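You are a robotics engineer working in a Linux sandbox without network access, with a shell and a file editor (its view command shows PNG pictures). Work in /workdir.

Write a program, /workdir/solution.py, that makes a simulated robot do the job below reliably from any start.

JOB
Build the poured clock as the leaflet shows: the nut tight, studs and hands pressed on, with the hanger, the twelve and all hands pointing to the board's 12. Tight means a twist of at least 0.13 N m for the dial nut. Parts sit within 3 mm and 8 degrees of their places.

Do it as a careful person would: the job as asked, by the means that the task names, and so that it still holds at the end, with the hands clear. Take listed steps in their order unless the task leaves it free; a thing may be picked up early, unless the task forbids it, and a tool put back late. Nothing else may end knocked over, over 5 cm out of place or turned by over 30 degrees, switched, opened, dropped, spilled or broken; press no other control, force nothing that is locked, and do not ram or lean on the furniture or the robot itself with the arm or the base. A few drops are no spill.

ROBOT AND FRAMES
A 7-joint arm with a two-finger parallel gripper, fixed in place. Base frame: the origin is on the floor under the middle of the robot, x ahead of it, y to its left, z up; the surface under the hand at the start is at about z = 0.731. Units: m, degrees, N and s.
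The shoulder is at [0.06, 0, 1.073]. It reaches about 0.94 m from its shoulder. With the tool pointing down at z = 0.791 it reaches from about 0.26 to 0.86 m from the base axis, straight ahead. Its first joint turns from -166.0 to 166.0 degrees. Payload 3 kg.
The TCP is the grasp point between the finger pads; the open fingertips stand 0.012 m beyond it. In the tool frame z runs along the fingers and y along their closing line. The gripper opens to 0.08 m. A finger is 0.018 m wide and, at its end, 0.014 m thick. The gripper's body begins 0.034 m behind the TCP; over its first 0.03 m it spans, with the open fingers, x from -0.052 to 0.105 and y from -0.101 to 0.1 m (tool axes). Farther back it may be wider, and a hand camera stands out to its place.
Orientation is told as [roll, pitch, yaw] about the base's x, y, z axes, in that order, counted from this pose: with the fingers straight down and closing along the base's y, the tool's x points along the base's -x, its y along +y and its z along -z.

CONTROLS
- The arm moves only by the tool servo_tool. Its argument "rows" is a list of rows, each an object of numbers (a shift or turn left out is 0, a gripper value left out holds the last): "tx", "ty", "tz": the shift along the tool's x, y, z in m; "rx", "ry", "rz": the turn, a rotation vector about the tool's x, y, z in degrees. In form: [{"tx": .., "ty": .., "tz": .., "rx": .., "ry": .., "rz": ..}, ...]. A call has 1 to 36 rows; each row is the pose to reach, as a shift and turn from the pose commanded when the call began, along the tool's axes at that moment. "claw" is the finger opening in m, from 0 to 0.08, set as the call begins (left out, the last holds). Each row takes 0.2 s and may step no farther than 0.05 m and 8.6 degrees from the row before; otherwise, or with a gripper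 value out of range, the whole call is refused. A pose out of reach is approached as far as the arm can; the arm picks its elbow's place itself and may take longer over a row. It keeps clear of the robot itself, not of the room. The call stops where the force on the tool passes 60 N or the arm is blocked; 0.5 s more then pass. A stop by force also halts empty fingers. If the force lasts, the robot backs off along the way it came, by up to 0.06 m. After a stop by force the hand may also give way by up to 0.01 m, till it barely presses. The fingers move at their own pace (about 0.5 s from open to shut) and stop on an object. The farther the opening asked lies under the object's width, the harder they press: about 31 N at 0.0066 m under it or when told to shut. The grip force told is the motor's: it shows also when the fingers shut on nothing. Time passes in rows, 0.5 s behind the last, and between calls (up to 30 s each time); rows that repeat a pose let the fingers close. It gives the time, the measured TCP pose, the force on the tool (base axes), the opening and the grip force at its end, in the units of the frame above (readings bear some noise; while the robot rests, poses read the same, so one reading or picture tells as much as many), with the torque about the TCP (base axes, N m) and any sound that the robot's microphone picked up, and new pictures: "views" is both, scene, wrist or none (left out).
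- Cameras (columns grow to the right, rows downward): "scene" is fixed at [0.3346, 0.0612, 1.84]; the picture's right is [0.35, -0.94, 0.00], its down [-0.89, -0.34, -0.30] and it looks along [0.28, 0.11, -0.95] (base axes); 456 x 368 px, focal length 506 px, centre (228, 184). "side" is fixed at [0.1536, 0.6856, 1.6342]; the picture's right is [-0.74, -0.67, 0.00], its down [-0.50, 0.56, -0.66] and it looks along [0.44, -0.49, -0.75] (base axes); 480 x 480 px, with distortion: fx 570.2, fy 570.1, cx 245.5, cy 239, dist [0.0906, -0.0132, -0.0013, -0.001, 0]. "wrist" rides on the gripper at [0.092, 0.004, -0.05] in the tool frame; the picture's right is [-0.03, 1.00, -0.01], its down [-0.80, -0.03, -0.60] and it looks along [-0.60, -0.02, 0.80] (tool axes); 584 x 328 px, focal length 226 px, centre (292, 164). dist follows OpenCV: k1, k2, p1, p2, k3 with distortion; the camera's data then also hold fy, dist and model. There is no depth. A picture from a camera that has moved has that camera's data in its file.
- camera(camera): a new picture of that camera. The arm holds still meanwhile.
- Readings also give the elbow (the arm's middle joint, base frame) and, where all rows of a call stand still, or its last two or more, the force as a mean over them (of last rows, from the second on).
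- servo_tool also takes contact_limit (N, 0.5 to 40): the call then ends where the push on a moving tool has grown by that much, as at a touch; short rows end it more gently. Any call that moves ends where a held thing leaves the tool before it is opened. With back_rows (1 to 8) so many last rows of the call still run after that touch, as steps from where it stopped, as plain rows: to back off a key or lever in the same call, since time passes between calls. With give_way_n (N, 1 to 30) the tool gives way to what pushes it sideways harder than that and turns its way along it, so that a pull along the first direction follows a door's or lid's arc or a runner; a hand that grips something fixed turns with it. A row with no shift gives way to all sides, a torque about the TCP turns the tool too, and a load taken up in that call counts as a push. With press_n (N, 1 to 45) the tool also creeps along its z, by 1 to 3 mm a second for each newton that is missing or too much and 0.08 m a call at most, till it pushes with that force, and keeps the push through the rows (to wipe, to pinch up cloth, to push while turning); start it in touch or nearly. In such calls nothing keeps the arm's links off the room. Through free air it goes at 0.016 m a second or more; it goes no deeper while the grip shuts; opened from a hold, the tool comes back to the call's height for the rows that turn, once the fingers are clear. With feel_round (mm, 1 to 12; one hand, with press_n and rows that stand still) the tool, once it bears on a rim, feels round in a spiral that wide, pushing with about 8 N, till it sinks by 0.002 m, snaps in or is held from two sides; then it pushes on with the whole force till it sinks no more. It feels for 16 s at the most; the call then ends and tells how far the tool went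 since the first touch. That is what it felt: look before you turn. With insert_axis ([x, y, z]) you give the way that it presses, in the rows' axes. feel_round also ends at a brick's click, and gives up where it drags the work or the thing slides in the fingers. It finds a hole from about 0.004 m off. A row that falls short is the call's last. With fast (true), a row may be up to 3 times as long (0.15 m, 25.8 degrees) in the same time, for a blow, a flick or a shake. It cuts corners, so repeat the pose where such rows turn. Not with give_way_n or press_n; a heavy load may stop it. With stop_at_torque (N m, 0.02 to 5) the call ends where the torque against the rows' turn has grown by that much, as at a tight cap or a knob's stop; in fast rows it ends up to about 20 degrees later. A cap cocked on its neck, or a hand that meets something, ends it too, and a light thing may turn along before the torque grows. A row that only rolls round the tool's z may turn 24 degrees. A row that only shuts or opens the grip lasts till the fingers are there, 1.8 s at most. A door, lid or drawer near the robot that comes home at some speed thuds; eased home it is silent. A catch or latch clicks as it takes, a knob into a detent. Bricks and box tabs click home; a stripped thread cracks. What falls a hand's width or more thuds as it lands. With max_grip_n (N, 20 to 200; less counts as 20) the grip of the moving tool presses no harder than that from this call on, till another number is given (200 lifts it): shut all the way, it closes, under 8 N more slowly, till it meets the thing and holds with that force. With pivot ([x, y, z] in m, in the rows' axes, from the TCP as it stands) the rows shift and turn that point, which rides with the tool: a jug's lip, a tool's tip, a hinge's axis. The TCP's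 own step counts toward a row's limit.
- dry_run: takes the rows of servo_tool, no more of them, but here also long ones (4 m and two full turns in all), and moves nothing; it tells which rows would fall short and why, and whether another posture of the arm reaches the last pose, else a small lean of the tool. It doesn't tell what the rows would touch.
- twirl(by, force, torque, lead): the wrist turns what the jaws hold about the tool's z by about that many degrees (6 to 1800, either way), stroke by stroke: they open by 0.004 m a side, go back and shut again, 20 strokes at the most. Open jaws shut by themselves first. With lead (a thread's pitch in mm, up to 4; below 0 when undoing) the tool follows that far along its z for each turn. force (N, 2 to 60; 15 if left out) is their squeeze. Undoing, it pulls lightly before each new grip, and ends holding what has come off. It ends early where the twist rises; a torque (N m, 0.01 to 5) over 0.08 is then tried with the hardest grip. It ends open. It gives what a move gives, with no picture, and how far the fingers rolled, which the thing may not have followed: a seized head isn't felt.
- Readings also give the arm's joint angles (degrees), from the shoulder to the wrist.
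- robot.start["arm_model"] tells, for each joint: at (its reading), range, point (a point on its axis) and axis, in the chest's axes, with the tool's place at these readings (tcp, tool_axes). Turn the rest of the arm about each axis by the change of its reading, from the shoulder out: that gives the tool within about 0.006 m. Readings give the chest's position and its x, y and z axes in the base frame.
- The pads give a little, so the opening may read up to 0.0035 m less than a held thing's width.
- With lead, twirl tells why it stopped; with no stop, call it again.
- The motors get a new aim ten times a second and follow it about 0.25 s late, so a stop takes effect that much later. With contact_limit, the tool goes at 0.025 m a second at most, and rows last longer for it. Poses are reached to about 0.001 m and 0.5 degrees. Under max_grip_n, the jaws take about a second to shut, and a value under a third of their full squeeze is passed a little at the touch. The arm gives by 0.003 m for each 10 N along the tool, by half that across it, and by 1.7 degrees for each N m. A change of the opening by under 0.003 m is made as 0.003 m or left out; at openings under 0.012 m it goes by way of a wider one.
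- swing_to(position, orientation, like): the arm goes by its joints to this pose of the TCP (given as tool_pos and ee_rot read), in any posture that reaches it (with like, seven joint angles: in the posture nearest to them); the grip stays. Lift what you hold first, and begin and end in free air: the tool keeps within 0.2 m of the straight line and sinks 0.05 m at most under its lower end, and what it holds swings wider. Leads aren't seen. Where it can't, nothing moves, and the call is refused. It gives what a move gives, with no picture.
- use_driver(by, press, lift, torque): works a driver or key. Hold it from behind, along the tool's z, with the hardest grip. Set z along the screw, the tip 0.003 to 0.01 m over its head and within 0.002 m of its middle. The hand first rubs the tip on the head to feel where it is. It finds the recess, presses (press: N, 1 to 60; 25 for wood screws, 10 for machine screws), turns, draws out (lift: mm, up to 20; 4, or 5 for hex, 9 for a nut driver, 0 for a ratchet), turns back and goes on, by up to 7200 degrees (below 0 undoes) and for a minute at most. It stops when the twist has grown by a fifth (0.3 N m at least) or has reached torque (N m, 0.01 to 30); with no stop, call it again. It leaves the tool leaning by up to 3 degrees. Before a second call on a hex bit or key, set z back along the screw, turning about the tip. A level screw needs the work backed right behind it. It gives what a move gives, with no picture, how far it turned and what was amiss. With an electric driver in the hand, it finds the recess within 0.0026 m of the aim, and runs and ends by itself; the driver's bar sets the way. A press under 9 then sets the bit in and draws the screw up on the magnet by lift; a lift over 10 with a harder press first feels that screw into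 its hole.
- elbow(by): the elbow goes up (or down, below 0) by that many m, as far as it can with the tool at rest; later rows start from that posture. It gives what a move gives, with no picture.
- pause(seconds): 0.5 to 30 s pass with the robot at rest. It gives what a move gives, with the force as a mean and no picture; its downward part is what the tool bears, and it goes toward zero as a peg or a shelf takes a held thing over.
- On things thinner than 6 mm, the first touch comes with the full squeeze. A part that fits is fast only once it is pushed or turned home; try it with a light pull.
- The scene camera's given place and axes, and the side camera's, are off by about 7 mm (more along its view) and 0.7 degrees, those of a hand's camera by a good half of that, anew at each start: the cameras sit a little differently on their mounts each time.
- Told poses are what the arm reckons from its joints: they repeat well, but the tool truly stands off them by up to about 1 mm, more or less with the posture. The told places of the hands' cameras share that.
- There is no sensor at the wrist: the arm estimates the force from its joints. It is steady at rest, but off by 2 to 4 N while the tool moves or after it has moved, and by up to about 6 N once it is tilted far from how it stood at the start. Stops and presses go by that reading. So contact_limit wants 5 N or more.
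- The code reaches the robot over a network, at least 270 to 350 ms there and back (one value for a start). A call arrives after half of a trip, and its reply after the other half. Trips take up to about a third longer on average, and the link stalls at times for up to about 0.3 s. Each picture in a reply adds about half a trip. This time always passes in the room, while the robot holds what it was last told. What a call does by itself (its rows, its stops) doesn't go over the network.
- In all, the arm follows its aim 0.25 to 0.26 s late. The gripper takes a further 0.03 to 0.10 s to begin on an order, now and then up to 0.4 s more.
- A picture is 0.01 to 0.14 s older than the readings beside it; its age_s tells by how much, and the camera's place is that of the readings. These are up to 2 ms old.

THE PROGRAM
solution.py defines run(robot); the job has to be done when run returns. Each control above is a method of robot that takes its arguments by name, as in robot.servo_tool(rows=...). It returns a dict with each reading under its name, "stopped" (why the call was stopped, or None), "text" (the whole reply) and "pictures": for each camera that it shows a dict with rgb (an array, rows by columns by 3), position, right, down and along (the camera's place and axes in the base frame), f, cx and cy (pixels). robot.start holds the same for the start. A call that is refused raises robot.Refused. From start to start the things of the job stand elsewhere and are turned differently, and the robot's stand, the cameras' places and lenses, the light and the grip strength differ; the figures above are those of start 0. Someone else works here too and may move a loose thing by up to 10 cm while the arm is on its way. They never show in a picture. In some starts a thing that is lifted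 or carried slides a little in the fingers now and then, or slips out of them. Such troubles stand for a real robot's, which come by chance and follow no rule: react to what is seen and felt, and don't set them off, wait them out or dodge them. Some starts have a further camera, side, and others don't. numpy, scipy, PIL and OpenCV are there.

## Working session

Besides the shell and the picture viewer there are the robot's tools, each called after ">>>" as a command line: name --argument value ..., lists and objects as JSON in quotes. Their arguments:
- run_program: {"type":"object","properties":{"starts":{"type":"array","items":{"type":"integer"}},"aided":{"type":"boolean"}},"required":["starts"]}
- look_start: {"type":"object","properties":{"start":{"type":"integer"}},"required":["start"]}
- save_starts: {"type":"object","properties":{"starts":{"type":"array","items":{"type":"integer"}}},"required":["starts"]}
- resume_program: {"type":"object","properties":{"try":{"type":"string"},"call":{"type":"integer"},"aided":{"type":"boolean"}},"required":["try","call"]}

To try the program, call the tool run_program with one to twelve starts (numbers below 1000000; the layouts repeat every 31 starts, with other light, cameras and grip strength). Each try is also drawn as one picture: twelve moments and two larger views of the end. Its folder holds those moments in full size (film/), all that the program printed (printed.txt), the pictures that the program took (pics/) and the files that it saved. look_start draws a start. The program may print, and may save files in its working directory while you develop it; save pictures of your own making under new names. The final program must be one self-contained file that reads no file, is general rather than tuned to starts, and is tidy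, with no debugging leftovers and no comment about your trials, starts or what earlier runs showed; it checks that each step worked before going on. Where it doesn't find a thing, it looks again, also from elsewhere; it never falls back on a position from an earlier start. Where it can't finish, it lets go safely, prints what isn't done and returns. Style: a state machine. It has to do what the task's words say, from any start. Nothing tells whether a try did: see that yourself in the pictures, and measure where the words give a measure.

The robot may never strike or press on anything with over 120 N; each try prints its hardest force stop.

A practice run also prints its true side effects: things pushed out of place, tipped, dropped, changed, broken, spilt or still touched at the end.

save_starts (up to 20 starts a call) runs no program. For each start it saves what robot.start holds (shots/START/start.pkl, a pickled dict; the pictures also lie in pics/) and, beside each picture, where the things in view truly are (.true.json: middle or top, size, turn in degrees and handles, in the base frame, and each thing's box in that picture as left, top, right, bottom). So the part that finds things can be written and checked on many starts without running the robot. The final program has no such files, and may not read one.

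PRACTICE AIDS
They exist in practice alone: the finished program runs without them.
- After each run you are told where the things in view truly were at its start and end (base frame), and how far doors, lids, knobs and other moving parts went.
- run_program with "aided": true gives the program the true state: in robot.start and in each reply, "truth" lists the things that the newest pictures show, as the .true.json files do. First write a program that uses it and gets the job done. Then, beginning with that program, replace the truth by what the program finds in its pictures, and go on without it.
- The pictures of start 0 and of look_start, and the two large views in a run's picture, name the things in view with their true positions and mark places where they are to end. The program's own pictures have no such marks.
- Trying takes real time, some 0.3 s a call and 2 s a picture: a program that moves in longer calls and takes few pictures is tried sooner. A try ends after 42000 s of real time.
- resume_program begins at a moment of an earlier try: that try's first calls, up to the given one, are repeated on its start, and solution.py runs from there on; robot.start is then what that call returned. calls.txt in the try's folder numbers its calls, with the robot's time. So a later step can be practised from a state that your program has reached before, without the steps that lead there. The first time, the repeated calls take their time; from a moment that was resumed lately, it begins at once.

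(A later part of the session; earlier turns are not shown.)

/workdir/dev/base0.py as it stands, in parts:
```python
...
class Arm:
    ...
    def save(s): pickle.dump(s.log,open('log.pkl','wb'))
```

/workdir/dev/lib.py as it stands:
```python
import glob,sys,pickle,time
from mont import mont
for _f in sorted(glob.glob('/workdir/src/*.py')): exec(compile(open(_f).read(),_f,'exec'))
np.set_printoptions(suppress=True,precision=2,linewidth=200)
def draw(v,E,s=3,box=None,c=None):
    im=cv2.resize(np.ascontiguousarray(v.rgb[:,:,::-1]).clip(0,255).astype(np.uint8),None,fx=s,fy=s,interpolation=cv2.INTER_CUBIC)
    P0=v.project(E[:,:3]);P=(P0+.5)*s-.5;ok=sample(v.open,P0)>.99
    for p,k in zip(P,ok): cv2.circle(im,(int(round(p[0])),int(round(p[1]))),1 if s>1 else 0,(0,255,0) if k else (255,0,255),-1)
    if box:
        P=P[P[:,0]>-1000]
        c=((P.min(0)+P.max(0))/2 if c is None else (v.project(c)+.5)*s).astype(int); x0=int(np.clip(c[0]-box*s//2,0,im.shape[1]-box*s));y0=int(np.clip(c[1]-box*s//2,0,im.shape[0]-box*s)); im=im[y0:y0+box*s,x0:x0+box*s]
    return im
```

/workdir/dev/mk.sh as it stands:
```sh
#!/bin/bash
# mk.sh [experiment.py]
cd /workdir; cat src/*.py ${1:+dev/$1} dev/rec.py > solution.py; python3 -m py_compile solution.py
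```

```bash
cd /workdir/runs/074_start107; ls pics | grep -v json | tr '\n' ' ' | cut -c1-3000; sed -n '395,520p' calls.txt | tr '\n' ';' | sed 's/ s servo_tool//g'
```

```text
000_scene.png 000_side.png 000_wrist.png 003_wrist.png 005_wrist.png 008_wrist.png 010_wrist.png 013_wrist.png 016_wrist.png 020_wrist.png 033_wrist.png 047_wrist.png 050_wrist.png 053_wrist.png 055_wrist.png 076_wrist.png 079_wrist.png 083_wrist.png 095_wrist.png 103_wrist.png 111_wrist.png 120_scene.png 134_wrist.png 137_wrist.png 139_wrist.png 141_wrist.png 153_wrist.png 162_wrist.png 165_wrist.png 167_wrist.png 169_wrist.png 180_wrist.png 237_wrist.png 239_wrist.png 276_wrist.png 279_wrist.png 281_wrist.png 283_wrist.png 293_wrist.png 325_wrist.png 327_wrist.png 329_wrist.png 331_wrist.png 343_wrist.png 369_wrist.png 371_wrist.png 373_wrist.png 376_wrist.png 388_wrist.png 416_wrist.png 418_wrist.png 420_wrist.png 422_wrist.png 435_wrist.png 463_wrist.png 465_wrist.png 467_wrist.png 469_wrist.png 479_wrist.png 486_wrist.png 502_wrist.png 504_wrist.png 506_wrist.png 508_wrist.png 522_scene.png 523_side.png 525_wrist.png 528_wrist.png 532_wrist.png 535_wrist.png 538_wrist.png 541_wrist.png 543_wrist.png 546_wrist.png 550_wrist.png 553_wrist.png 555_wrist.png 560_wrist.png 563_wrist.png 566_wrist.png 570_wrist.png 573_wrist.png 577_wrist.png 582_wrist.png 586_wrist.png 590_wrist.png 594_wrist.png 597_wrist.png 614_wrist.png 617_wrist.png 619_wrist.png 629_wrist.png 638_wrist.png 664_wrist.png 666_wrist.png 694_wrist.png 696_wrist.png 724_wrist.png 726_wrist.png 755_wrist.png 757_wrist.png 785_wrist.png 787_wrist.png 790_wrist.png 792_wrist.png 821_wrist.png 823_wrist.png 825_wrist.png 827_wrist.png 837_wrist.png 842_wrist.png 850_wrist.png 852_wrist.png 
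395 723.2;396 724.2;397 725.2;398 726.5;399 727.7;400 728.9;401 730.1;402 731.4;403 732.7;404 733.9;405 735.1;406 736.4;407 737.6;408 738.9;409 740.1;410 741.8;411 743.0;412 744.8;413 745.1 s camera;414 749.5;415 749.9 s camera;416 755.2;417 755.5 s camera;418 757.2;419 757.6 s camera;420 759.0;421 760.3;422 761.3;423 762.3;424 763.9;425 765.3;426 766.4;427 767.8;428 771.4;429 771.6 s camera;430 772.8;431 773.9;432 774.9;433 777.6;434 779.1;435 779.4 s camera;436 780.9;437 782.2;438 783.4;439 784.6;440 785.8;441 787.1;442 788.3;443 789.5;444 790.7;445 791.9;446 793.1;447 794.4;448 795.6;449 797.2;450 798.3;451 798.6 s camera;452 803.1;453 803.4 s camera;454 809.0;455 809.3 s camera;456 811.0;457 811.3 s camera;458 812.7;459 814.0;460 815.0;461 816.1;462 817.7;463 819.2;464 820.7;465 822.1;466 825.3;467 826.5;468 828.2;469 829.2;470 829.5 s camera;471 830.0 s camera;472 834.3;473 834.6 s camera;474 840.0;475 844.4;476 844.7 s camera;477 879.9;478 883.5;479 883.8 s camera;480 889.6;481 890.6;482 890.9 s camera;483 896.3;484 900.3;485 900.6 s camera;486 934.8;487 935.1 s camera;488 940.4;489 940.7 s camera;490 975.9;491 978.7;492 979.0 s camera;493 984.4;494 988.5;495 988.8 s camera;496 1024.0;497 1027.7;498 1028.0 s camera;499 1030.2;500 1030.5 s camera;501 1036.0;502 1041.1;503 1042.4;504 1042.7 s camera;505 1077.8;506 1082.5;507 1082.8 s camera;508 1088.2;509 1092.6;510 1092.9 s camera;511 1128.3;512 1133.0;513 1133.3 s camera;514 1138.7;515 1143.1;516 1143.4 s camera;517 1178.8;518 1184.1;519 1185.3;520 1185.6 s camera;
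```

```bash
cd /workdir/runs/074_start107/pics; python3 -c "
from PIL import Image, ImageDraw
n=[525,528,532,535,538,541,543,546,550,553,555,560,563,566,570,573,577,582,586,590,594,597,614,617]
W=Image.new('RGB',(390*4,219*6))
for i,k in enumerate(n):
    im=Image.open('%03d_wrist.png'%k).convert('RGB').resize((390,219)); ImageDraw.Draw(im).text((3,3),str(k),fill=(255,0,0)); W.paste(im,(i%4*390,i//4*219))
W.save('/tmp/m.png')
n=[594,597,614,617,619,629,638,664]
W=Image.new('RGB',(584*2,328*4))
for i,k in enumerate(n):
    im=Image.open('%03d_wrist.png'%k).convert('RGB'); ImageDraw.Draw(im).text((3,3),str(k),fill=(255,0,0)); W.paste(im,(i%2*584,i//2*328))
W.save('/tmp/m2.png')
"; cat 614_wrist.json; cat /workdir/dev/replay.py; cat /workdir/dev/resn.py
```

```text
{"position": [0.6358, 0.2654, 0.8648], "right": [-0.4199, -0.9075, 0.0111], "down": [-0.762, 0.3591, 0.5389], "along": [-0.493, 0.2178, -0.8423], "f": 224.3, "cx": 292.0, "cy": 164.0, "age_s": 0.02}from lib import *
import os
_d=os.getcwd();os.chdir('/tmp');_t=open('/workdir/dev/rec.py').read();import lib
exec(_t[:_t.index('_run=run')],vars(lib));os.chdir(_d)
lib.log=lambda *a:print(*[round(float(x),2) if isinstance(x,(float,np.floating)) else x for x in a])
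np.set_printoptions(suppress=True,precision=2,linewidth=200)
def _fat(o): return {**o,'pictures':{c:{**p,'rgb':cv2.imdecode(p['rgb'],1)} for c,p in o['pictures'].items()}}
class Run:
    class Refused(Exception): pass
    def __init__(s,d):
        s.L,s.S,s.off=pickle.load(open(f'/workdir/runs/{d}/log.pkl','rb'));s.start=_fat(s.L[0][2]);s.i=1
    def job(s,call,state=None):
        snap=[x for x in s.S if x[0]<=call and state in(None,x[1])][-1];j=Job(s);lib._restore(j,snap);s.i=snap[0]+1-s.off;s.j=j;return j
    def view(s,call):
        i=call-s.off;op=[o['opening'] for _,_,o in s.L[:i+1] if 'opening' in o][-1]*1000
        return s.j.arm.mounted(View(_fat(s.L[i][2])['pictures']['wrist']),op)
    def pics(s,a,b): return [i for i in range(a+1,min(b+1,len(s.L)+s.off)) if 'wrist' in s.L[i-s.off][2]['pictures']]
    def _next(s,n):
        while s.L[s.i][0]!=n: s.i+=1
        s.i+=1;return _fat(s.L[s.i-1][2])
    def camera(s,**k): return s._next('camera')
    def servo_tool(s,**k): return s._next('servo_tool')
# resn.py RUN:CALL:state ...: one solution.py that resumes at any of these moments (picked by the tool's place)
import sys,pickle,base64,os
A=[]
for a in sys.argv[1:]:
    r,n,state=a.split(':');n=int(n)
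    L,S,off=pickle.load(open(f'/workdir/runs/{r}/log.pkl','rb'))
    st={k:v for k,v in L[0][2].items() if k not in('truth','text')};st['pictures']={c:{**p,'rgb':None} for c,p in st['pictures'].items()}
    c=[s for s in S if s[0]==n];snap=list(([s for s in c if s[1]==state] or c)[0]);snap[1]=state
    A.append(([o['tool_pos'] for _,_,o in L[:n-off+1] if 'tool_pos' in o][-1],(st,snap)))
os.system('/workdir/dev/mk.sh '+os.environ.get('EXP',''))
open('/workdir/solution.py','a').write(f'''
import base64
_ALL=_pk.loads(base64.b64decode({base64.b64encode(pickle.dumps(A))!r}))
_run2=run
def run(robot):
    global _RES
    _RES=min(_ALL,key=lambda a:length(np.subtract(a[0],robot.pause(seconds=0.5)['tool_pos'])))[1]
    _run2(robot)
''')
```

View /tmp/m.png

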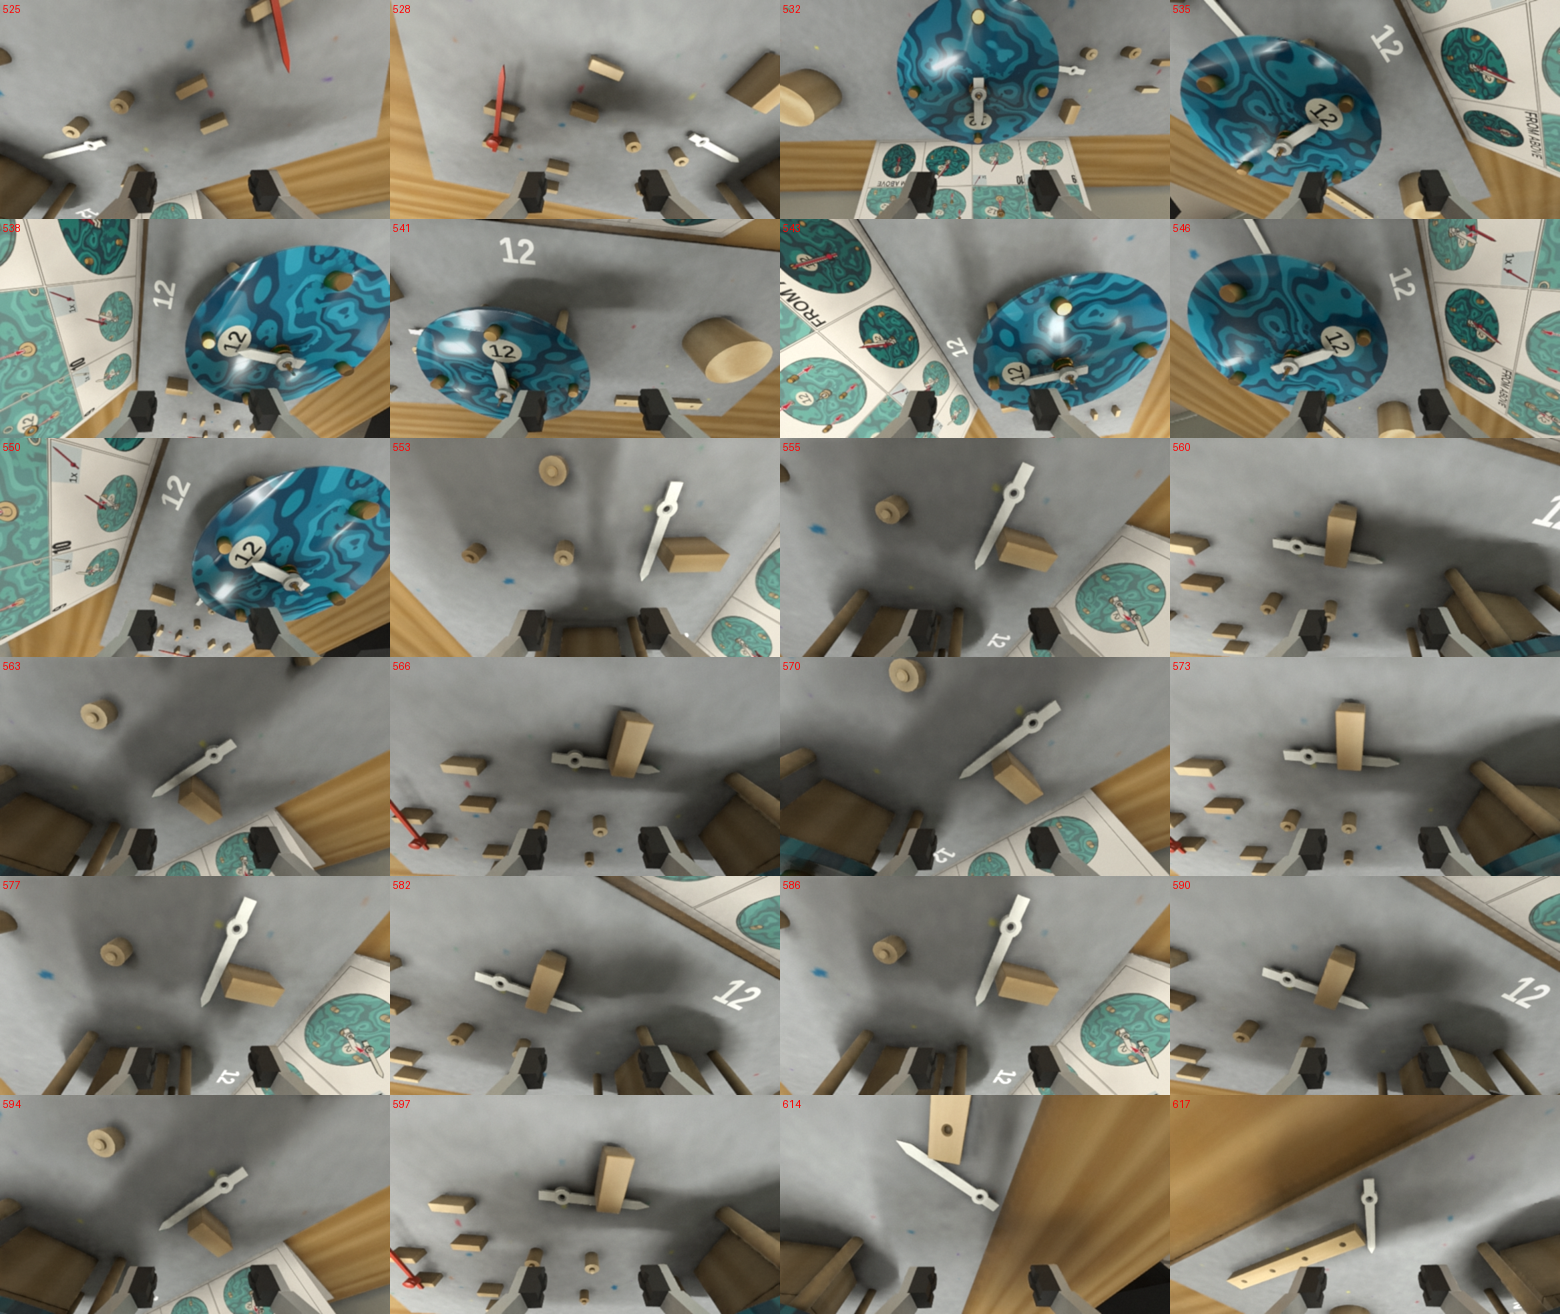

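View /tmp/m2.png

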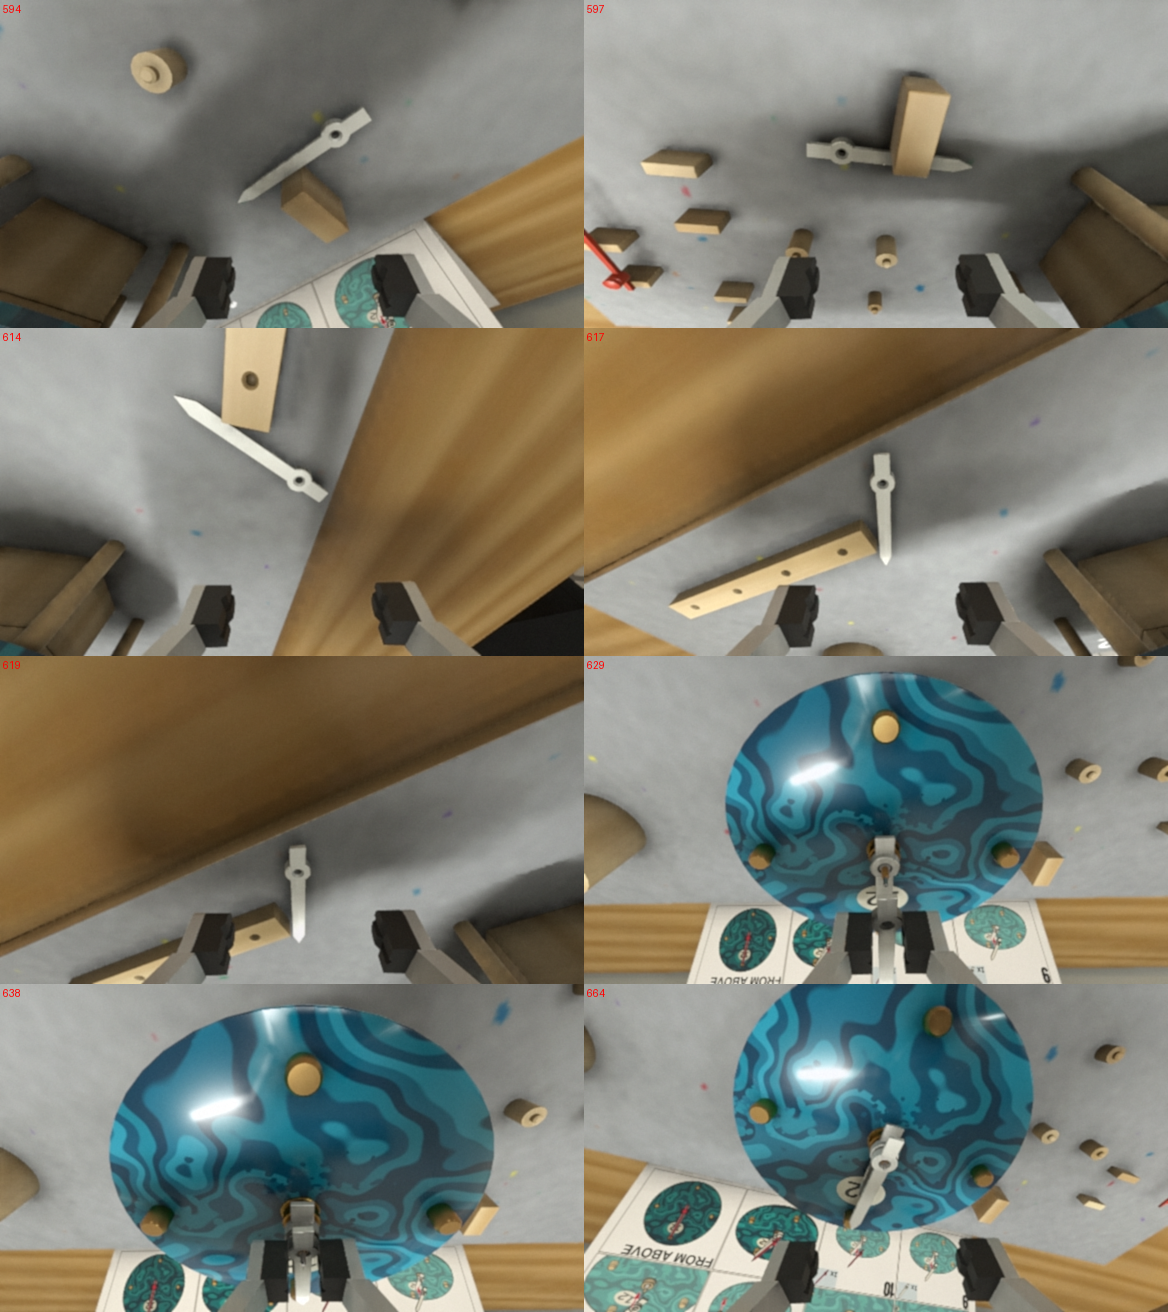

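```bash
cd /workdir/runs/074_start107/pics; python3 -c "
from PIL import Image, ImageDraw
n=[(506,292,164),(594,335,135),(597,842-584,150),(614,298,480-328),(617,882-584,485-328),(619,298,872-656),(629,887-584,925-656),(664,884-584,1160-984)]
W=Image.new('RGB',(360*4,360*2))
for i,(k,x,y) in enumerate(n):
    im=Image.open('%03d_wrist.png'%k).convert('RGB').crop((x-45,y-45,x+45,y+45)).resize((360,360),Image.BICUBIC); ImageDraw.Draw(im).text((3,3),str(k),fill=(255,0,0)); W.paste(im,(i%4*360,i//4*360))
W.save('/tmp/m.png')
"; cd /workdir/src; cat 30_vision.py 50_calibrate.py; cat ../dev/rec.py ../dev/lib.py
```

```text
# ---------------------------------------------------------------- seeing

class View:
    """A picture with its camera. For the hand camera, tool is where the tool stood."""

    def __init__(self, picture):
        axes = np.c_[picture["right"], picture["down"], picture["along"]]
        self.told = Pose(np.array(picture["position"]) * 1000, Rotation.from_matrix(axes).as_matrix())
        self.camera = self.told
        self.focal = np.array([picture["f"], picture.get("fy", picture["f"])])
        self.centre = np.array([picture["cx"], picture["cy"]]) - 0.5
        self.distortion = picture.get("dist")
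        self.rgb = cv2.GaussianBlur(np.asarray(picture["rgb"], np.float32), (0, 0), 0.7)
        self.vivid = 2 * self.rgb - self.rgb.mean(2, keepdims=True)
        self.open = np.zeros(self.rgb.shape[:2], np.float32)
        self.open[3:-3, 3:-3] = 1
        self.grey = np.ones(3, np.float32)
        self.tool, self.opening = None, None

    def project(self, points):
        local = (points - self.camera.p) @ self.camera.R
        flat = local[..., :2] / np.maximum(local[..., 2:], 1e-3)
        if self.distortion is not None:
            k1, k2, p1, p2, k3 = self.distortion
            x, y = np.clip(flat[..., 0], -1, 1), np.clip(flat[..., 1], -1, 1)
            r2 = x * x + y * y
            gain = 1 + r2 * (k1 + r2 * (k2 + r2 * k3))
            flat = flat * gain[..., None] + np.stack([2 * p1 * x * y + p2 * (r2 + 2 * x * x),
                                                      2 * p2 * x * y + p1 * (r2 + 2 * y * y)], -1)
        return np.clip(np.nan_to_num(flat * self.focal + self.centre, nan=-3000), -3000, 3000)

    def hide(self, corners):
        """Leaves out of all measuring what a convex body with these corners covers."""
        hull = cv2.convexHull(np.round(self.project(corners)).astype(np.int32))
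        cv2.fillConvexPoly(self.open, hull, 0)


def sample(image, pixels, method=cv2.INTER_LINEAR):
    grid = np.atleast_3d(pixels).reshape(len(pixels), -1, 2).astype(np.float32)
    values = cv2.remap(image, grid, None, method, borderMode=cv2.BORDER_REPLICATE)
    return values.reshape(pixels.shape[:-1] + image.shape[2:])


def ramp(value, low, high):
    return np.clip((value - low) / (high - low), 0, 1)


def colour_map(view, colour):
    """How well each pixel has the named colour (0 to 1), judged against the board's grey."""
    level = np.log((view.rgb + 4) / view.grey)
    red, blue = level[..., 0] - level[..., 1], level[..., 2] - level[..., 1]
    if colour == "red":
        return ramp(red, 0.45, 0.75)
    if colour == "teal":
        return ramp(-red, 0.1, 0.35)
    if colour == "brass":
        return ramp(-blue - 0.6 * np.maximum(red, 0), 0.15, 0.4)
    brightness = view.rgb.mean(2)
    small = cv2.resize(brightness, None, fx=0.25, fy=0.25, interpolation=cv2.INTER_AREA)
    around = cv2.resize(cv2.medianBlur(small.astype(np.uint8), 27), brightness.shape[::-1])
    contrast = np.log((brightness + 4) / (around.astype(np.float32) + 4))
    plain = ramp(-np.hypot(red, blue), -0.4, -0.2)
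    if colour == "black":
        return plain * ramp(-contrast, 0.15, 0.45)
    if colour == "white":
        return plain * ramp(contrast, 0.0, 0.25)
    return plain


def edge_grain(view, pixels):
    """Edge directions over a grid of pixels, as doubled angles of length up to 1."""
    image = cv2.GaussianBlur(sample(view.vivid, pixels), (0, 0), 0.8)
    slope = cv2.Sobel(image, -1, 0, 1, scale=0.125) + 1j * cv2.Sobel(image, -1, 1, 0, scale=0.125)
    floor = (1.0 + 0.018 * image.mean(2)) ** 2 * 3
    return ((slope ** 2).sum(2) / ((np.abs(slope) ** 2).sum(2) + floor)).astype(np.complex64)


def search(views, shape, frame, size, reach, step, yaws, colour=None, patches=()):
    """Slides and turns shape over the plane of frame; gives (score, pose) of the best places."""
    half = np.ceil(np.broadcast_to(reach, 2) / step).astype(int)
    rows, columns = 2 * half + 1
    scores = np.zeros((len(yaws), rows, columns), np.float32)
    counts = np.zeros((rows, columns), np.float32)
    patches = np.reshape(patches, (-1, 3)) * size
    margin = int(np.nanmax(np.linalg.norm(shape(UP * 500)[:, :2], axis=1)) * size / step) + 3
    axes = [np.arange(-n - margin, n + margin + 1) * step for n in half]
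    plane = np.stack(np.meshgrid(*axes, [0.0], indexing="ij"), -1)[:, :, 0]

    def window(layer, point):
        i, j = np.round(point[:2] / step).astype(int) + margin
        return layer[i:i + rows, j:j + columns]

    for view in views:
        eye, grains = frame.inverse()(view.camera.p) / size, {}
        pixels = view.project(frame(plane + UP * (patches[0, 2] if colour else 0)))
        visible = sample(view.open, pixels)
        counts += window(visible, np.zeros(2))
        tint = (sample(colour_map(view, colour), pixels) - 0.6) * visible if colour else None
        for score, yaw in zip(scores, yaws):
            outline = placed(shape(turn_z(-yaw) @ eye), Pose(R=turn_z(yaw)), size)
            outline = outline[np.isfinite(outline[:, 0]) & (np.abs(outline[:, 5]) < 0.5)]
            for point in outline:
                z = round(point[2] / step)
                if z not in grains:
                    pixels = view.project(frame(plane + UP * point[2]))
                    grain = edge_grain(view, pixels) * sample(view.open, pixels)
                    grains[z] = grain.real.copy(), grain.imag.copy()
                normal = -complex(point[3], point[4]) ** 2 / len(outline)
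                score += normal.real * window(grains[z][0], point) + normal.imag * window(grains[z][1], point)
            for point in patches @ turn_z(yaw).T:
                score += window(tint, point) * (0.5 / len(patches))
    best, which = scores.max(0) / np.maximum(counts, 1), scores.argmax(0)
    found = []
    for _ in range(8):
        i, j = np.unravel_index(best.argmax(), best.shape)
        spot = Pose([(i - half[0]) * step, (j - half[1]) * step, 0], turn_z(yaws[which[i, j]]))
        found.append((float(best[i, j]), frame @ spot))
        best[max(i - 5, 0):i + 6, max(j - 5, 0):j + 6] = -1
    return found


def best_match(matches):
    return max(matches, key=lambda match: match[0])


def nearest_edges(view, outline, reach):
    """For each sample, the picture's edge across it: its pixel, its normal and a weight."""
    pixels = view.project(outline[:, :3])
    along = view.project(outline[:, :3] + 0.05 * outline[:, 3:]) - pixels
    along /= np.linalg.norm(along, axis=1, keepdims=True) + 1e-9
    normal = along[:, ::-1] * [-1, 1]
    steps = np.arange(-reach - 1, reach + 1.01, 0.5)
    across = pixels[:, None] + normal[:, None] * steps[None, :, None]
    profile = sum(sample(view.vivid, across + k * along[:, None], cv2.INTER_CUBIC) for k in (-1, 0, 1)) / 3
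    slope = np.linalg.norm(profile[:, 2:] - profile[:, :-2], axis=2)
    before, here, after, steps = slope[:, :-2], slope[:, 1:-1], slope[:, 2:], steps[2:-2]
    merit = here * ((here >= before) & (here >= after)) * np.exp(-0.5 * (steps / reach) ** 2)
    pick = np.arange(len(pixels)), merit.argmax(1)
    bend = np.minimum(before[pick] - 2 * here[pick] + after[pick], -1e-6)
    offset = steps[pick[1]] + np.clip(0.25 * (before[pick] - after[pick]) / bend, -0.25, 0.25)
    visible = sample(view.open, pixels) > 0.99
    weight = visible * (merit[pick] > 4) * np.minimum(here[pick] / 15, 1)
    return pixels + normal * offset[:, None], normal, weight, visible


def fit(model, spread, reaches):
    """Finds the values for which the outlines model(values), as (view, outline) pairs, lie on
    the pictures' edges. spread says how far each value may be from 0. Also gives the share of
    the visible samples that found their edge."""
    spread = np.array(spread, float)
    free = np.flatnonzero(spread)
    values, prior = np.zeros(len(spread)), (1.0 / spread[free]) ** 2

    def gaps(trial, edges):
        return np.concatenate([((view.project(outline[:, :3]) - found[0]) * found[1]).sum(1)
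                               for (view, outline), found in zip(model(trial), edges)])

    for reach in reaches:
        edges = [nearest_edges(view, outline, reach) for view, outline in model(values)]
        gap = gaps(values, edges)
        slopes = np.array([gaps(values + 0.01 * np.eye(len(values))[i], edges) - gap for i in free]).T * 100
        weight = np.concatenate([found[2] for found in edges]) * (np.abs(slopes).max(1) < 50)
        change = np.zeros(len(free))
        for softness in (3, 2, 1.5, 1, 1, 1, 1):
            trust = weight / (1 + ((gap + slopes @ change) / (softness * max(0.35, reach / 5))) ** 2)
            change = -np.linalg.solve(slopes.T @ (slopes * trust[:, None]) + np.diag(prior),
                                      slopes.T @ (trust * gap) + prior * values[free])
        values[free] += change
    on_edge = (np.abs(gaps(values, edges)) < 0.9) & (weight > 0.4)
    return values, on_edge.sum() / max(sum(found[3].sum() for found in edges), 0.3 * len(on_edge))


def refine(views, shape, pose, size, spread, reaches=(4, 3, 2, 1.5)):
    """The pose near the given one at which shape fits the views best, and how well."""
    change, quality = fit(lambda values: [(view, seen_from(view, shape, pose.nudged(values), size))
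                                          for view in views], spread, reaches)
    return pose.nudged(change), quality


def spot_board(view, table_z):
    """Seeks the board anywhere within the arm's reach; gives the match's score and the board."""
    frame = Pose([450, 100, table_z - TABLE_Z])
    rough = search([view], board_shape, frame, 0.96, (550, 850), 12, np.arange(-180, 180, 3.0))
    matches = [(*search([view], board_shape, pose, size, 36, 4, np.arange(-4, 4.1, 0.8))[0], size)
               for _, near in rough[:2] for pose in (near, near.nudged([-40, 0, 0, 0, 0, 180]))
               for size in np.arange(0.88, 1.05, 0.016)]
    score, pose, size = best_match(matches)
    return score, Board(pose, size)


# ---------------------------------------------------------------- calibration

def fingers_view(arm, views):
    """The views merged in the tool's frame: the fingers stay sharp and the room blurs away."""
    first, axes = views[0], arm.bracket.R.T
    return View({"rgb": np.mean([view.rgb for view in views], 0), "position": arm.bracket.p / 1000,
                 "right": axes[0], "down": axes[1], "along": axes[2],
                 "f": first.focal[0], "cx": first.centre[0] + 0.5, "cy": first.centre[1] + 0.5})


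def mount_from_fingers(arm, fingers, opening):
    """How far the hand camera sits from its told place, by where it sees the pads."""
    pads = finger_shape(opening)
    plane = Pose([8.7, 0, 0], turn([0, 90, 0]))
    flat = placed(pads, plane.inverse())
    _, seen = best_match(search([fingers], lambda eye: flat, plane.shifted([depth, 0, 0]), 1, 22, 0.6, [0])[0]
                         for depth in np.arange(-14, 14.1, 1.0))
    return Pose((plane.p - seen.p) @ arm.bracket.R)


def adjust(arm, board, near, far, fingers):
    """Fits the camera's mounting and the board's place and size to all pictures at once."""
    pads, mount = finger_shape(near[0].opening), arm.mount_error

    def unpack(values):
        pose = board.pose.nudged(np.r_[values[6:9], 0, 0, values[9]])
        return mount.nudged(values[:6]), Board(pose, board.size + values[10] / 100)

    def model(values):
        error, trial = unpack(values)
        for view in [*near, *far, fingers]:
            view.camera = view.told @ error
        return ([(view, seen_from(view, nest_shape, trial.pose, trial.size)) for view in near]
                + [(view, seen_from(view, board_shape, trial.pose, trial.size)) for view in far]
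                + [(fingers, pads)] * 2)

    values, quality = fit(model, [3, 3, 3, 1, 1, 1, 5, 5, 5, 2, 4], (5, 4, 3, 2, 1.5))
    arm.mount_error, board = unpack(values)
    for view in near + far:
        arm.mounted(view, view.opening)
    return board, quality


def calibrate_on_board(arm, board):
    """Looks at the board from several sides; gives its exact place and size."""
    arm.go(arm.within_reach(board.tool(-70, 0, 290)), claw=0.07)
    far = [arm.look()]
    near = []
    for x, y, z, heading in ((0, -45, 160, -90), (45, 0, 160, 0), (-45, 0, 150, 0), (0, 25, 160, 90)):
        arm.go(arm.within_reach(board.tool(x, y, z, heading)))
        near.append(arm.look())
    fingers = fingers_view(arm, near + far)
    arm.mount_error = mount_from_fingers(arm, fingers, arm.opening)
    for view in near + far:
        arm.mounted(view, view.opening)
    _, pose = best_match(search(near, nest_shape, board.pose.raised(height), board.size, 50, 2, [0])[0]
                         for height in np.arange(-24, 25, 3))
    board, _ = adjust(arm, Board(pose, board.size), near, [], fingers)
    board, quality = adjust(arm, board, near, far, fingers)
    trace("calibrated", quality, board.size, arm.mount_error.p)
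    if quality < 0.55:
        raise Trouble("the hand camera does not make out the board")
    bare = np.array([board.at(x, y, 0) for x in (-170, -140, -110) for y in range(-120, 121, 20)])
    arm.grey = np.median(sample(far[0].rgb, far[0].project(bare)), 0) + 4
    return board


def fixed_cameras(pictures, board):
    """The places of the fixed cameras that see the board well, corrected by where they show it."""
    cameras = {}
    for name in sorted(set(pictures) - {"wrist"}):
        view = View(pictures[name])
        _, seen = best_match(search([view], board_shape, board.pose.raised(height), board.size, 50, 2,
                                    np.arange(-2.5, 2.6, 0.5))[0] for height in (-20, -10, 0, 10, 20))
        seen, quality = refine([view], board_shape, seen, board.size, [10, 10, 15, 0.7, 0.7, 1], (3, 3, 2, 1.5))
        trace(name, quality)
        if quality > 0.6:
            cameras[name] = board.pose @ seen.inverse() @ view.told
    return cameras

# ---- dev recorder
import pickle as _pk, traceback as _tb
_LOG=[]; _TXT=open('log.txt','w'); _SNAP=[]; _OFF=[0]
def log(*a): print(*[round(float(x),2) if isinstance(x,(float,np.floating)) else x for x in a],file=_TXT,flush=True)
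np.set_printoptions(suppress=True,precision=1,linewidth=200)
_B=[];_LAST={}
def _truth(T):
    b=_B[-1];n=0
    for t in T:
        key=t['name']
        if 'centre' not in t: continue
        if key=='hour stud':
            c=np.array(t['centre']);key=None
            if any(k[0]=='S' and length(np.array(v[0])-c)<.0012 for k,v in _LAST.items()): continue
            key='S%d'%len(_LAST)
        v=(t['centre'],t['yaw'],t['tilt'])
        if _LAST.get(key)!=v:
            _LAST[key]=v; log('      T',t['name'],b.local(np.array(t['centre'])*1000).round(1),'yaw %.0f'%wrap(t['yaw']+90-b.pose.yaw),'tilt',t['tilt'],'z',((np.array(t['foot_top_z'])*1000-b.pose.p[2])/b.size).round(1))
def _loc(o):
    if not _B: return o['tool_pos'],o['ee_rot']
    b=_B[-1];return b.local(np.array(o['tool_pos'])*1000).round(1),np.round(np.array(o['ee_rot'])-[0,0,b.pose.yaw],1)
def _slim(o):
    o=dict(o);o['pictures']={c:{**p,'rgb':cv2.imencode('.png',np.asarray(p['rgb']))[1]} for c,p in (o.get('pictures') or {}).items()};return o
class _Rec:
    def __init__(s,r): s._r=r; s.start=r.start; s.Refused=r.Refused; _LOG.append(('start',{},_slim(r.start)))
    def __getattr__(s,n):
        def f(**k):
            try: o=getattr(s._r,n)(**k)
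            except s._r.Refused as e:
                log('REFUSED',n,e); raise
            _LOG.append((n,k,_slim(o)));i=len(_LOG)-1+_OFF[0]
            skip=('stopped','text','clock','tool_pos','ee_rot','force','moment','opening','grip_force','joint angles','elbow',"joints allow a turn about the tool's z of",'chest position','chest axes','truth','pictures','taken','mean force','stops so far')
            ex={a:b for a,b in o.items() if a not in skip and not a.startswith('stopped')}
            kk={a:(len(b) if a=='rows' else (round(b,4) if isinstance(b,float) else b)) for a,b in k.items() if a!='insert_axis'}
            if 'tool_pos' in o: log(f'  #{i} {o["clock"]:.0f}s',n[:5],kk,*_loc(o),'F',o['force'],'o',round(o['opening']*1000,1),o['grip_force'],o['stopped'] or '',ex or '')
            else: log(f'  #{i}',n,kk,o['text'] if n!='camera' else '')
            if 'truth' in o and _B: _truth(o['truth'])
            return o
        return f
def _enc(x):
    if isinstance(x,Pose): return ('@P',x.p,x.R)
    if isinstance(x,Board): return ('@B',_enc(x.pose),x.size)
    if isinstance(x,Step): return ('@S',LEAFLET.index(x))
    if isinstance(x,View): return None
    if isinstance(x,Counter): return ('@C',dict(x))
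    if isinstance(x,dict): return ('@D',[(_enc(k),_enc(v)) for k,v in x.items() if k not in('robot','arm','bench','reply')])
    if isinstance(x,(list,tuple)): return [_enc(v) for v in x]
    return x
def _dec(x):
    if isinstance(x,list): return [_dec(v) for v in x]
    if not isinstance(x,tuple): return x
    return {'@P':lambda:Pose(x[1],x[2]),'@B':lambda:Board(_dec(x[1]),x[2]),'@S':lambda:LEAFLET[x[1]],'@C':lambda:Counter(x[1]),'@D':lambda:{_dec(k):_dec(v) for k,v in x[1]}}[x[0]]()
def trace(*a):
    if not isinstance(a[0],Job): return log(' ',*a)
    job=a[0]
    if job.bench and not _B: _B.append(Board(job.board.pose,job.board.size))
    if len(a)>1:
        i=len(_LOG)-1+_OFF[0];log('==',i,job.step.name if job.to_do else '-',':',a[1])
        if job.bench: _SNAP.append((i,a[1],_enc(vars(job)),_enc(vars(job.arm)),_enc(vars(job.bench))))
def _restore(job,snap):
    job.bench=Bench.__new__(Bench);job.bench.arm=job.arm
    for o,d in zip((job,job.arm,job.bench),snap[2:]): vars(o).update(_dec(d))
    job.bench.solids={k:[list(s)+[s[5]-k.kind.height-3]*(len(s)==6) for s in v] for k,v in job.bench.solids.items()}
def _resume(job,state):
    if not _RES: return job,state
    _restore(job,_RES[1]);_OFF[0]=_RES[1][0];return job,_RES[1][1]
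trace.resume=_resume
_RES=None
_run=run
def run(robot):
    r=_Rec(robot)
    if _RES: r.start={**_RES[0],'pictures':{c:{**p,'rgb':np.zeros((8,8,3),np.uint8)} for c,p in _RES[0]['pictures'].items()}};_LOG[0]=('start',{},_slim(r.start))
    try: _run(r)
    except Exception: log('TROUBLE CRASH',_tb.format_exc()); print(_tb.format_exc()[-600:])
    finally: _pk.dump((_LOG,_SNAP,_OFF[0]),open('log.pkl','wb')); _TXT.close()
import glob,sys,pickle,time
from mont import mont
for _f in sorted(glob.glob('/workdir/src/*.py')): exec(compile(open(_f).read(),_f,'exec'))
np.set_printoptions(suppress=True,precision=2,linewidth=200)
def draw(v,E,s=3,box=None,c=None):
    im=cv2.resize(np.ascontiguousarray(v.rgb[:,:,::-1]).clip(0,255).astype(np.uint8),None,fx=s,fy=s,interpolation=cv2.INTER_CUBIC)
    P0=v.project(E[:,:3]);P=(P0+.5)*s-.5;ok=sample(v.open,P0)>.99
    for p,k in zip(P,ok): cv2.circle(im,(int(round(p[0])),int(round(p[1]))),1 if s>1 else 0,(0,255,0) if k else (255,0,255),-1)
    if box:
        P=P[P[:,0]>-1000]
        c=((P.min(0)+P.max(0))/2 if c is None else (v.project(c)+.5)*s).astype(int); x0=int(np.clip(c[0]-box*s//2,0,im.shape[1]-box*s));y0=int(np.clip(c[1]-box*s//2,0,im.shape[0]-box*s)); im=im[y0:y0+box*s,x0:x0+box*s]
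    return im
```

View /tmp/m.png

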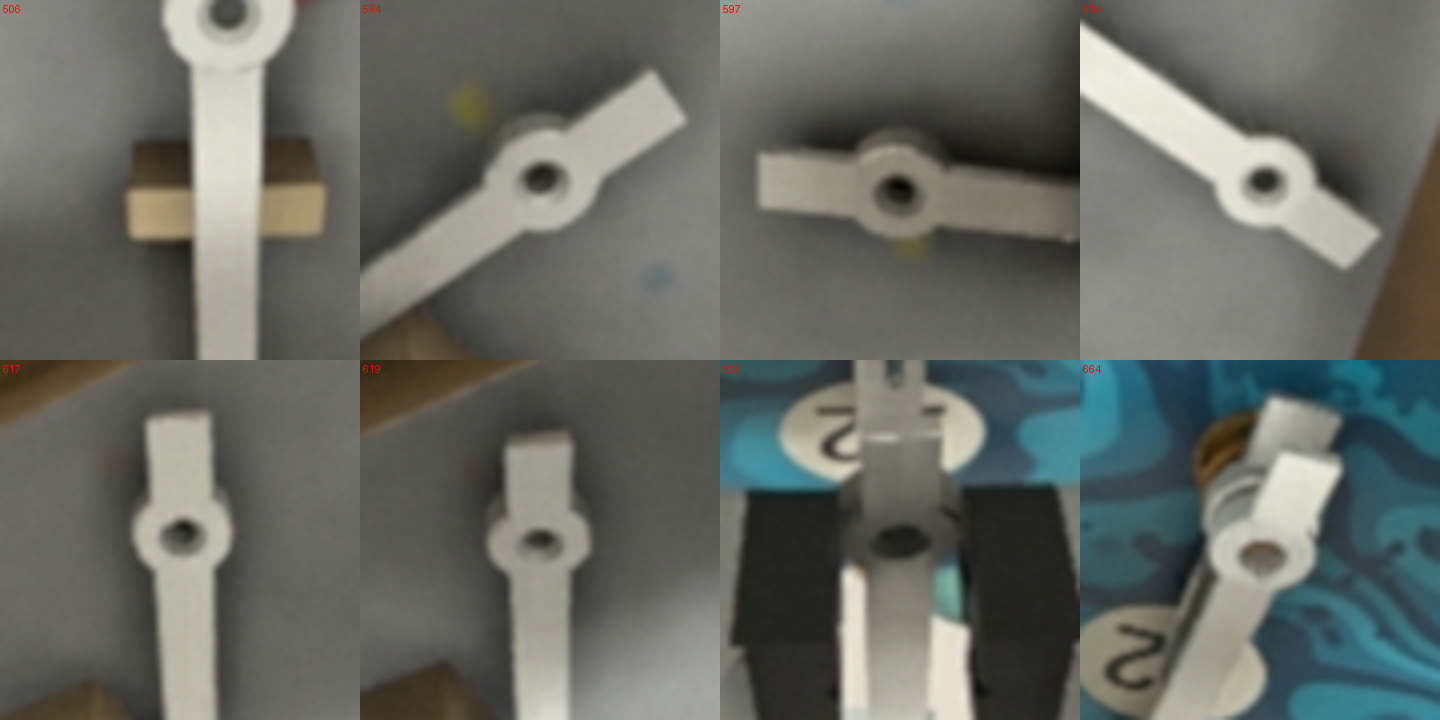

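```bash
cd /workdir/src; cat 40_arm.py 75_nut.py
```

```text
# ---------------------------------------------------------------- the arm

FINGERTIP, FINGER_THICKNESS = 12.0, 14.0
SHOULDER_OVER_TABLE = 342.0  # roughly; the calibration measures the true height
WRIST_GIVE = 0.0017  # degrees for each N mm
ROW_KEYS = ("tx", "ty", "tz", "rx", "ry", "rz")


class Arm:
    """Moves the tool and keeps the latest readings. aim is the pose last commanded."""

    def __init__(self, robot):
        self.robot = robot
        self.sounds = ""
        self.false_alarms = 0
        self.read(robot.start)
        self.aim = self.pose
        joints = np.array(robot.start["arm_model"]["point"]) * 1000
        self.shoulder = joints[0] + np.array(robot.start["chest position"]) * 1000
        self.span = length(joints[3] - joints[0]) + length(joints[5] - joints[3])
        self.bracket = self.pose.inverse() @ View(robot.start["pictures"]["wrist"]).told
        self.mount_error = Pose()
        self.grey = np.full(3, 128, np.float32)

    def read(self, reply):
        self.reply = reply
        axes = Rotation.from_euler("xyz", reply["ee_rot"], degrees=True).as_matrix() @ FINGERS_DOWN
        self.pose = Pose(np.array(reply["tool_pos"]) * 1000, axes)
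        self.force = np.array(reply["force"], float)
        self.opening = reply["opening"] * 1000
        short = [f"out of reach in {value}" for key, value in reply.items() if key.startswith("out of reach")]
        self.stopped = reply["stopped"] or "".join(short)
        self.sounds += str(reply.get("heard", ""))

    def look(self):
        """A view of the hand camera. At rest in free air, it also shows whether aim has drifted."""
        view = self.mounted(View(self.robot.camera(camera="wrist")["pictures"]["wrist"]), self.opening)
        if length(view.tool.p - self.aim.p) > 2:
            self.aim = self.aim.shifted(0.8 * (view.tool.p - self.aim.p))
        return view

    def mounted(self, view, opening):
        """Gives a hand camera's view its true camera place, and masks the fingers."""
        view.camera, view.tool = view.told @ self.mount_error, view.told @ self.bracket.inverse()
        view.opening, view.grey = opening, self.grey
        view.open[3:-3, 3:-3] = 1
        for side in (1, -1):
            for section in ([(-1, 11.5), (16, 11.5), (-1, -6.5), (16, -6.5)],
                            [(7, -5), (19, -5), (0, -32), (32, -32)]):
                view.hide(view.tool([(x, side * (opening / 2 + y), z) for x in (-9.5, 9.5) for y, z in section]))
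        return view

    def overreach(self, pose):
        """By how much the wrist would lie beyond the stretched arm; below 0 it is in reach."""
        hub = pose.inverse()(self.shoulder) - [0, 0, -207]
        return np.hypot(length(hub[:2]) - 88, hub[2]) - self.span

    def within_reach(self, pose):
        """The pose, drawn towards the robot if the arm is too short for it."""
        inward = (self.shoulder - pose.p) * [1, 1, 0]
        for share in np.arange(0, 0.5, 0.005):
            if self.overreach(pose.shifted(inward * share)) < -12:
                return pose.shifted(inward * share)
        return pose

    def posture(self, pose):
        """The lean of the fingers as a turn vector, and the heading that the wrist can take."""
        axis = np.cross(-UP, pose.R[:, 2])
        lean = axis * np.degrees(np.arctan2(length(axis), -pose.R[2, 2])) / max(length(axis), 1e-9)
        heading = bearing(-(turn(-lean) @ pose.R)[:, 0])
        middle = bearing(pose.p - self.shoulder) + 45
        return lean, middle + wrap(heading - middle)

    def twist(self, pose):
        """How far the wrist is turned from the middle of its range."""
        return abs(self.posture(pose)[1] - bearing(pose.p - self.shoulder) - 45)

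    def between(self, start, goal, pace):
        (lean0, heading0), (lean1, heading1) = self.posture(start), self.posture(goal)
        angle = np.hypot(length(lean1 - lean0), heading1 - heading0)
        count = int(max(length(goal.p - start.p) / pace, angle / 7.0)) + 1
        return [Pose(start.p + (goal.p - start.p) * t,
                     turn(lean0 + (lean1 - lean0) * t) @ tool_axes(heading0 + (heading1 - heading0) * t))
                for t in np.arange(1, count + 1) / count]

    def rows(self, poses):
        steps = [self.aim.inverse() @ pose for pose in poses]
        return [dict(zip(ROW_KEYS, map(float, [*step.p / 1000, *turn_vector(step.R)]))) for step in steps]

    def follow(self, poses, **options):
        """Runs through the poses, one row each; False if the arm was stopped on the way."""
        lifts = 3
        while poses:
            batch, poses = poses[:21], poses[21:]
            self.read(self.robot.servo_tool(rows=self.rows(batch), **options))
            self.aim = self.pose if self.stopped or "press_n" in options else batch[-1]
            if not self.stopped:
                continue
            if self.false_alarms and "left the tool" in self.stopped:
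                self.false_alarms -= 1
            elif lifts and "robot's body" in self.stopped:
                lifts -= 1
                self.robot.elbow(by=0.06)
            else:
                return False
            rest = batch[int(np.argmin([length(pose.p - self.pose.p) for pose in batch])):]
            poses = self.between(self.pose, rest[0], 20) + rest[1:] + poses
        return True

    def move(self, *goals, pace=45.0, **options):
        poses = []
        for goal in goals:
            poses += self.between(poses[-1] if poses else self.aim, goal, pace)
        return self.follow(poses, **options)

    def go(self, *goals, **options):
        """A move that nothing should stop."""
        if not self.move(*goals, **options):
            raise Trouble(f"a move was {self.stopped}")

    def settle(self, goal, tolerance=0.45):
        """Comes down on a goal in free air, in short steps that take out the arm's lag."""
        lag = np.zeros(3)
        for height in (4.0, 2.0, 0.0):
            self.go(goal.raised(height).shifted(-lag), pace=10)
            miss = (self.pose.p - goal.p) * [1, 1, 0]
            if length(miss) > tolerance:
                lag += 0.6 * miss

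    def sink(self, z, touch=8.0):
        """Straight down to the height z; False if something was touched before."""
        return self.move(self.aim.raised(z - self.aim.p[2]), pace=3, contact_limit=touch)

    def trim(self, z):
        """Takes out what the arm has missed the height z by."""
        for _ in range(2):
            if abs(z - self.pose.p[2]) > 0.7:
                self.follow([self.aim.raised(0.7 * (z - self.pose.p[2]))])

    def push_home(self, most, stride, through=None):
        """Pushes down a stride harder at a time, giving way sideways, until a snap is heard.
        The wrist is turned against its give, so that the push passes through the given point."""
        unloaded, start, axes = self.force, self.pose.p[2], self.aim.R
        lever = np.zeros(3) if through is None else through - self.pose.p
        for _ in range(int(most)):
            load = self.force - unloaded
            trace("p", self.pose.p[2] - start, load)
            if "snap" in self.sounds or load[2] > most or self.pose.p[2] < start - 6:
                break
            deeper = self.aim.p + [*np.clip(load[:2] / 8, -0.6, 0.6), -stride]
            self.follow([Pose(deeper, turn(np.cross(UP, lever) * load[2] * WRIST_GIVE) @ axes)] * 2)
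        self.move(Pose(self.pose.p, axes), pace=8)
        return "snap" in self.sounds

    def jaws(self, opening):
        self.false_alarms = 0
        self.follow([self.aim], claw=float(np.clip(opening, 0, 80)) / 1000)

    def open_wide(self):
        for opening in (30, 55, 80):
            self.jaws(max(opening, self.opening))

    def holds(self, width):
        return -3.5 < self.opening - width < 1.5

    def shut(self, width):
        """Closes hard on a thing, but eases up to it first: jaws that meet it at speed strike a blow."""
        self.jaws(width - 0.3)
        self.jaws(0)

    def pinch(self, width, force):
        """Closes on a soft or very low thing only until the motor feels the force.
        So light a grip is now and then reported as lost while it still holds."""
        for squeeze in np.arange(0.6, 2.3, 0.3):
            self.jaws(width + 4.5)
            self.jaws(width - squeeze)
            if self.stopped or self.reply["grip_force"] > force:
                self.false_alarms = 8
                return
        raise Trouble("the jaws do not feel it")


# ---------------------------------------------------------------- the nut

STROKE, NIP = 280.0, 90.0
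TIGHT = 0.25        # N m: the 0.13 asked for, and room for the noise of the arm's torque reading
NUT_SHORT = 78.4    # the nut's height just before it bears on the washer
OVER_WASHER = 79.6  # the lowest that the fingertips go beside the nut


def turn_nut(bench, angle, tip_z=OVER_WASHER, **options):
    """Grips the nut afresh and turns it clockwise by the angle; False if the twist stopped the stroke."""
    arm, board = bench.arm, bench.board
    first = bearing(board.pose.p - arm.shoulder) + 45 + np.sign(angle) * STROKE / 2

    def tool(turned):
        tip = board.at(0, 0, max(tip_z - max(turned, 0) / 360 * THREAD_PITCH, OVER_WASHER))
        return Pose(tip + UP * FINGERTIP, tool_axes(first - turned))

    arm.jaws(NUT.width + 10)
    if length(arm.aim.p - tool(0).p) > 6:
        bench.travel(tool(0).raised(35))
        arm.settle(tool(0).raised(8))
        arm.sink(tool(0).p[2])
    arm.go(tool(0), tool(0))
    arm.shut(NUT.width * board.size)
    if not arm.holds(NUT.width * board.size):
        raise Trouble("it is not on the thread")
    return arm.follow([tool(turned) for turned in np.linspace(0, angle, int(abs(angle) / 20.1) + 2)[1:]], **options)
```

>>> save_starts --starts '[107]'

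```text
shots/107: start.pkl, pics/000_scene.true.json, pics/000_wrist.true.json, pics/000_side.true.json
```

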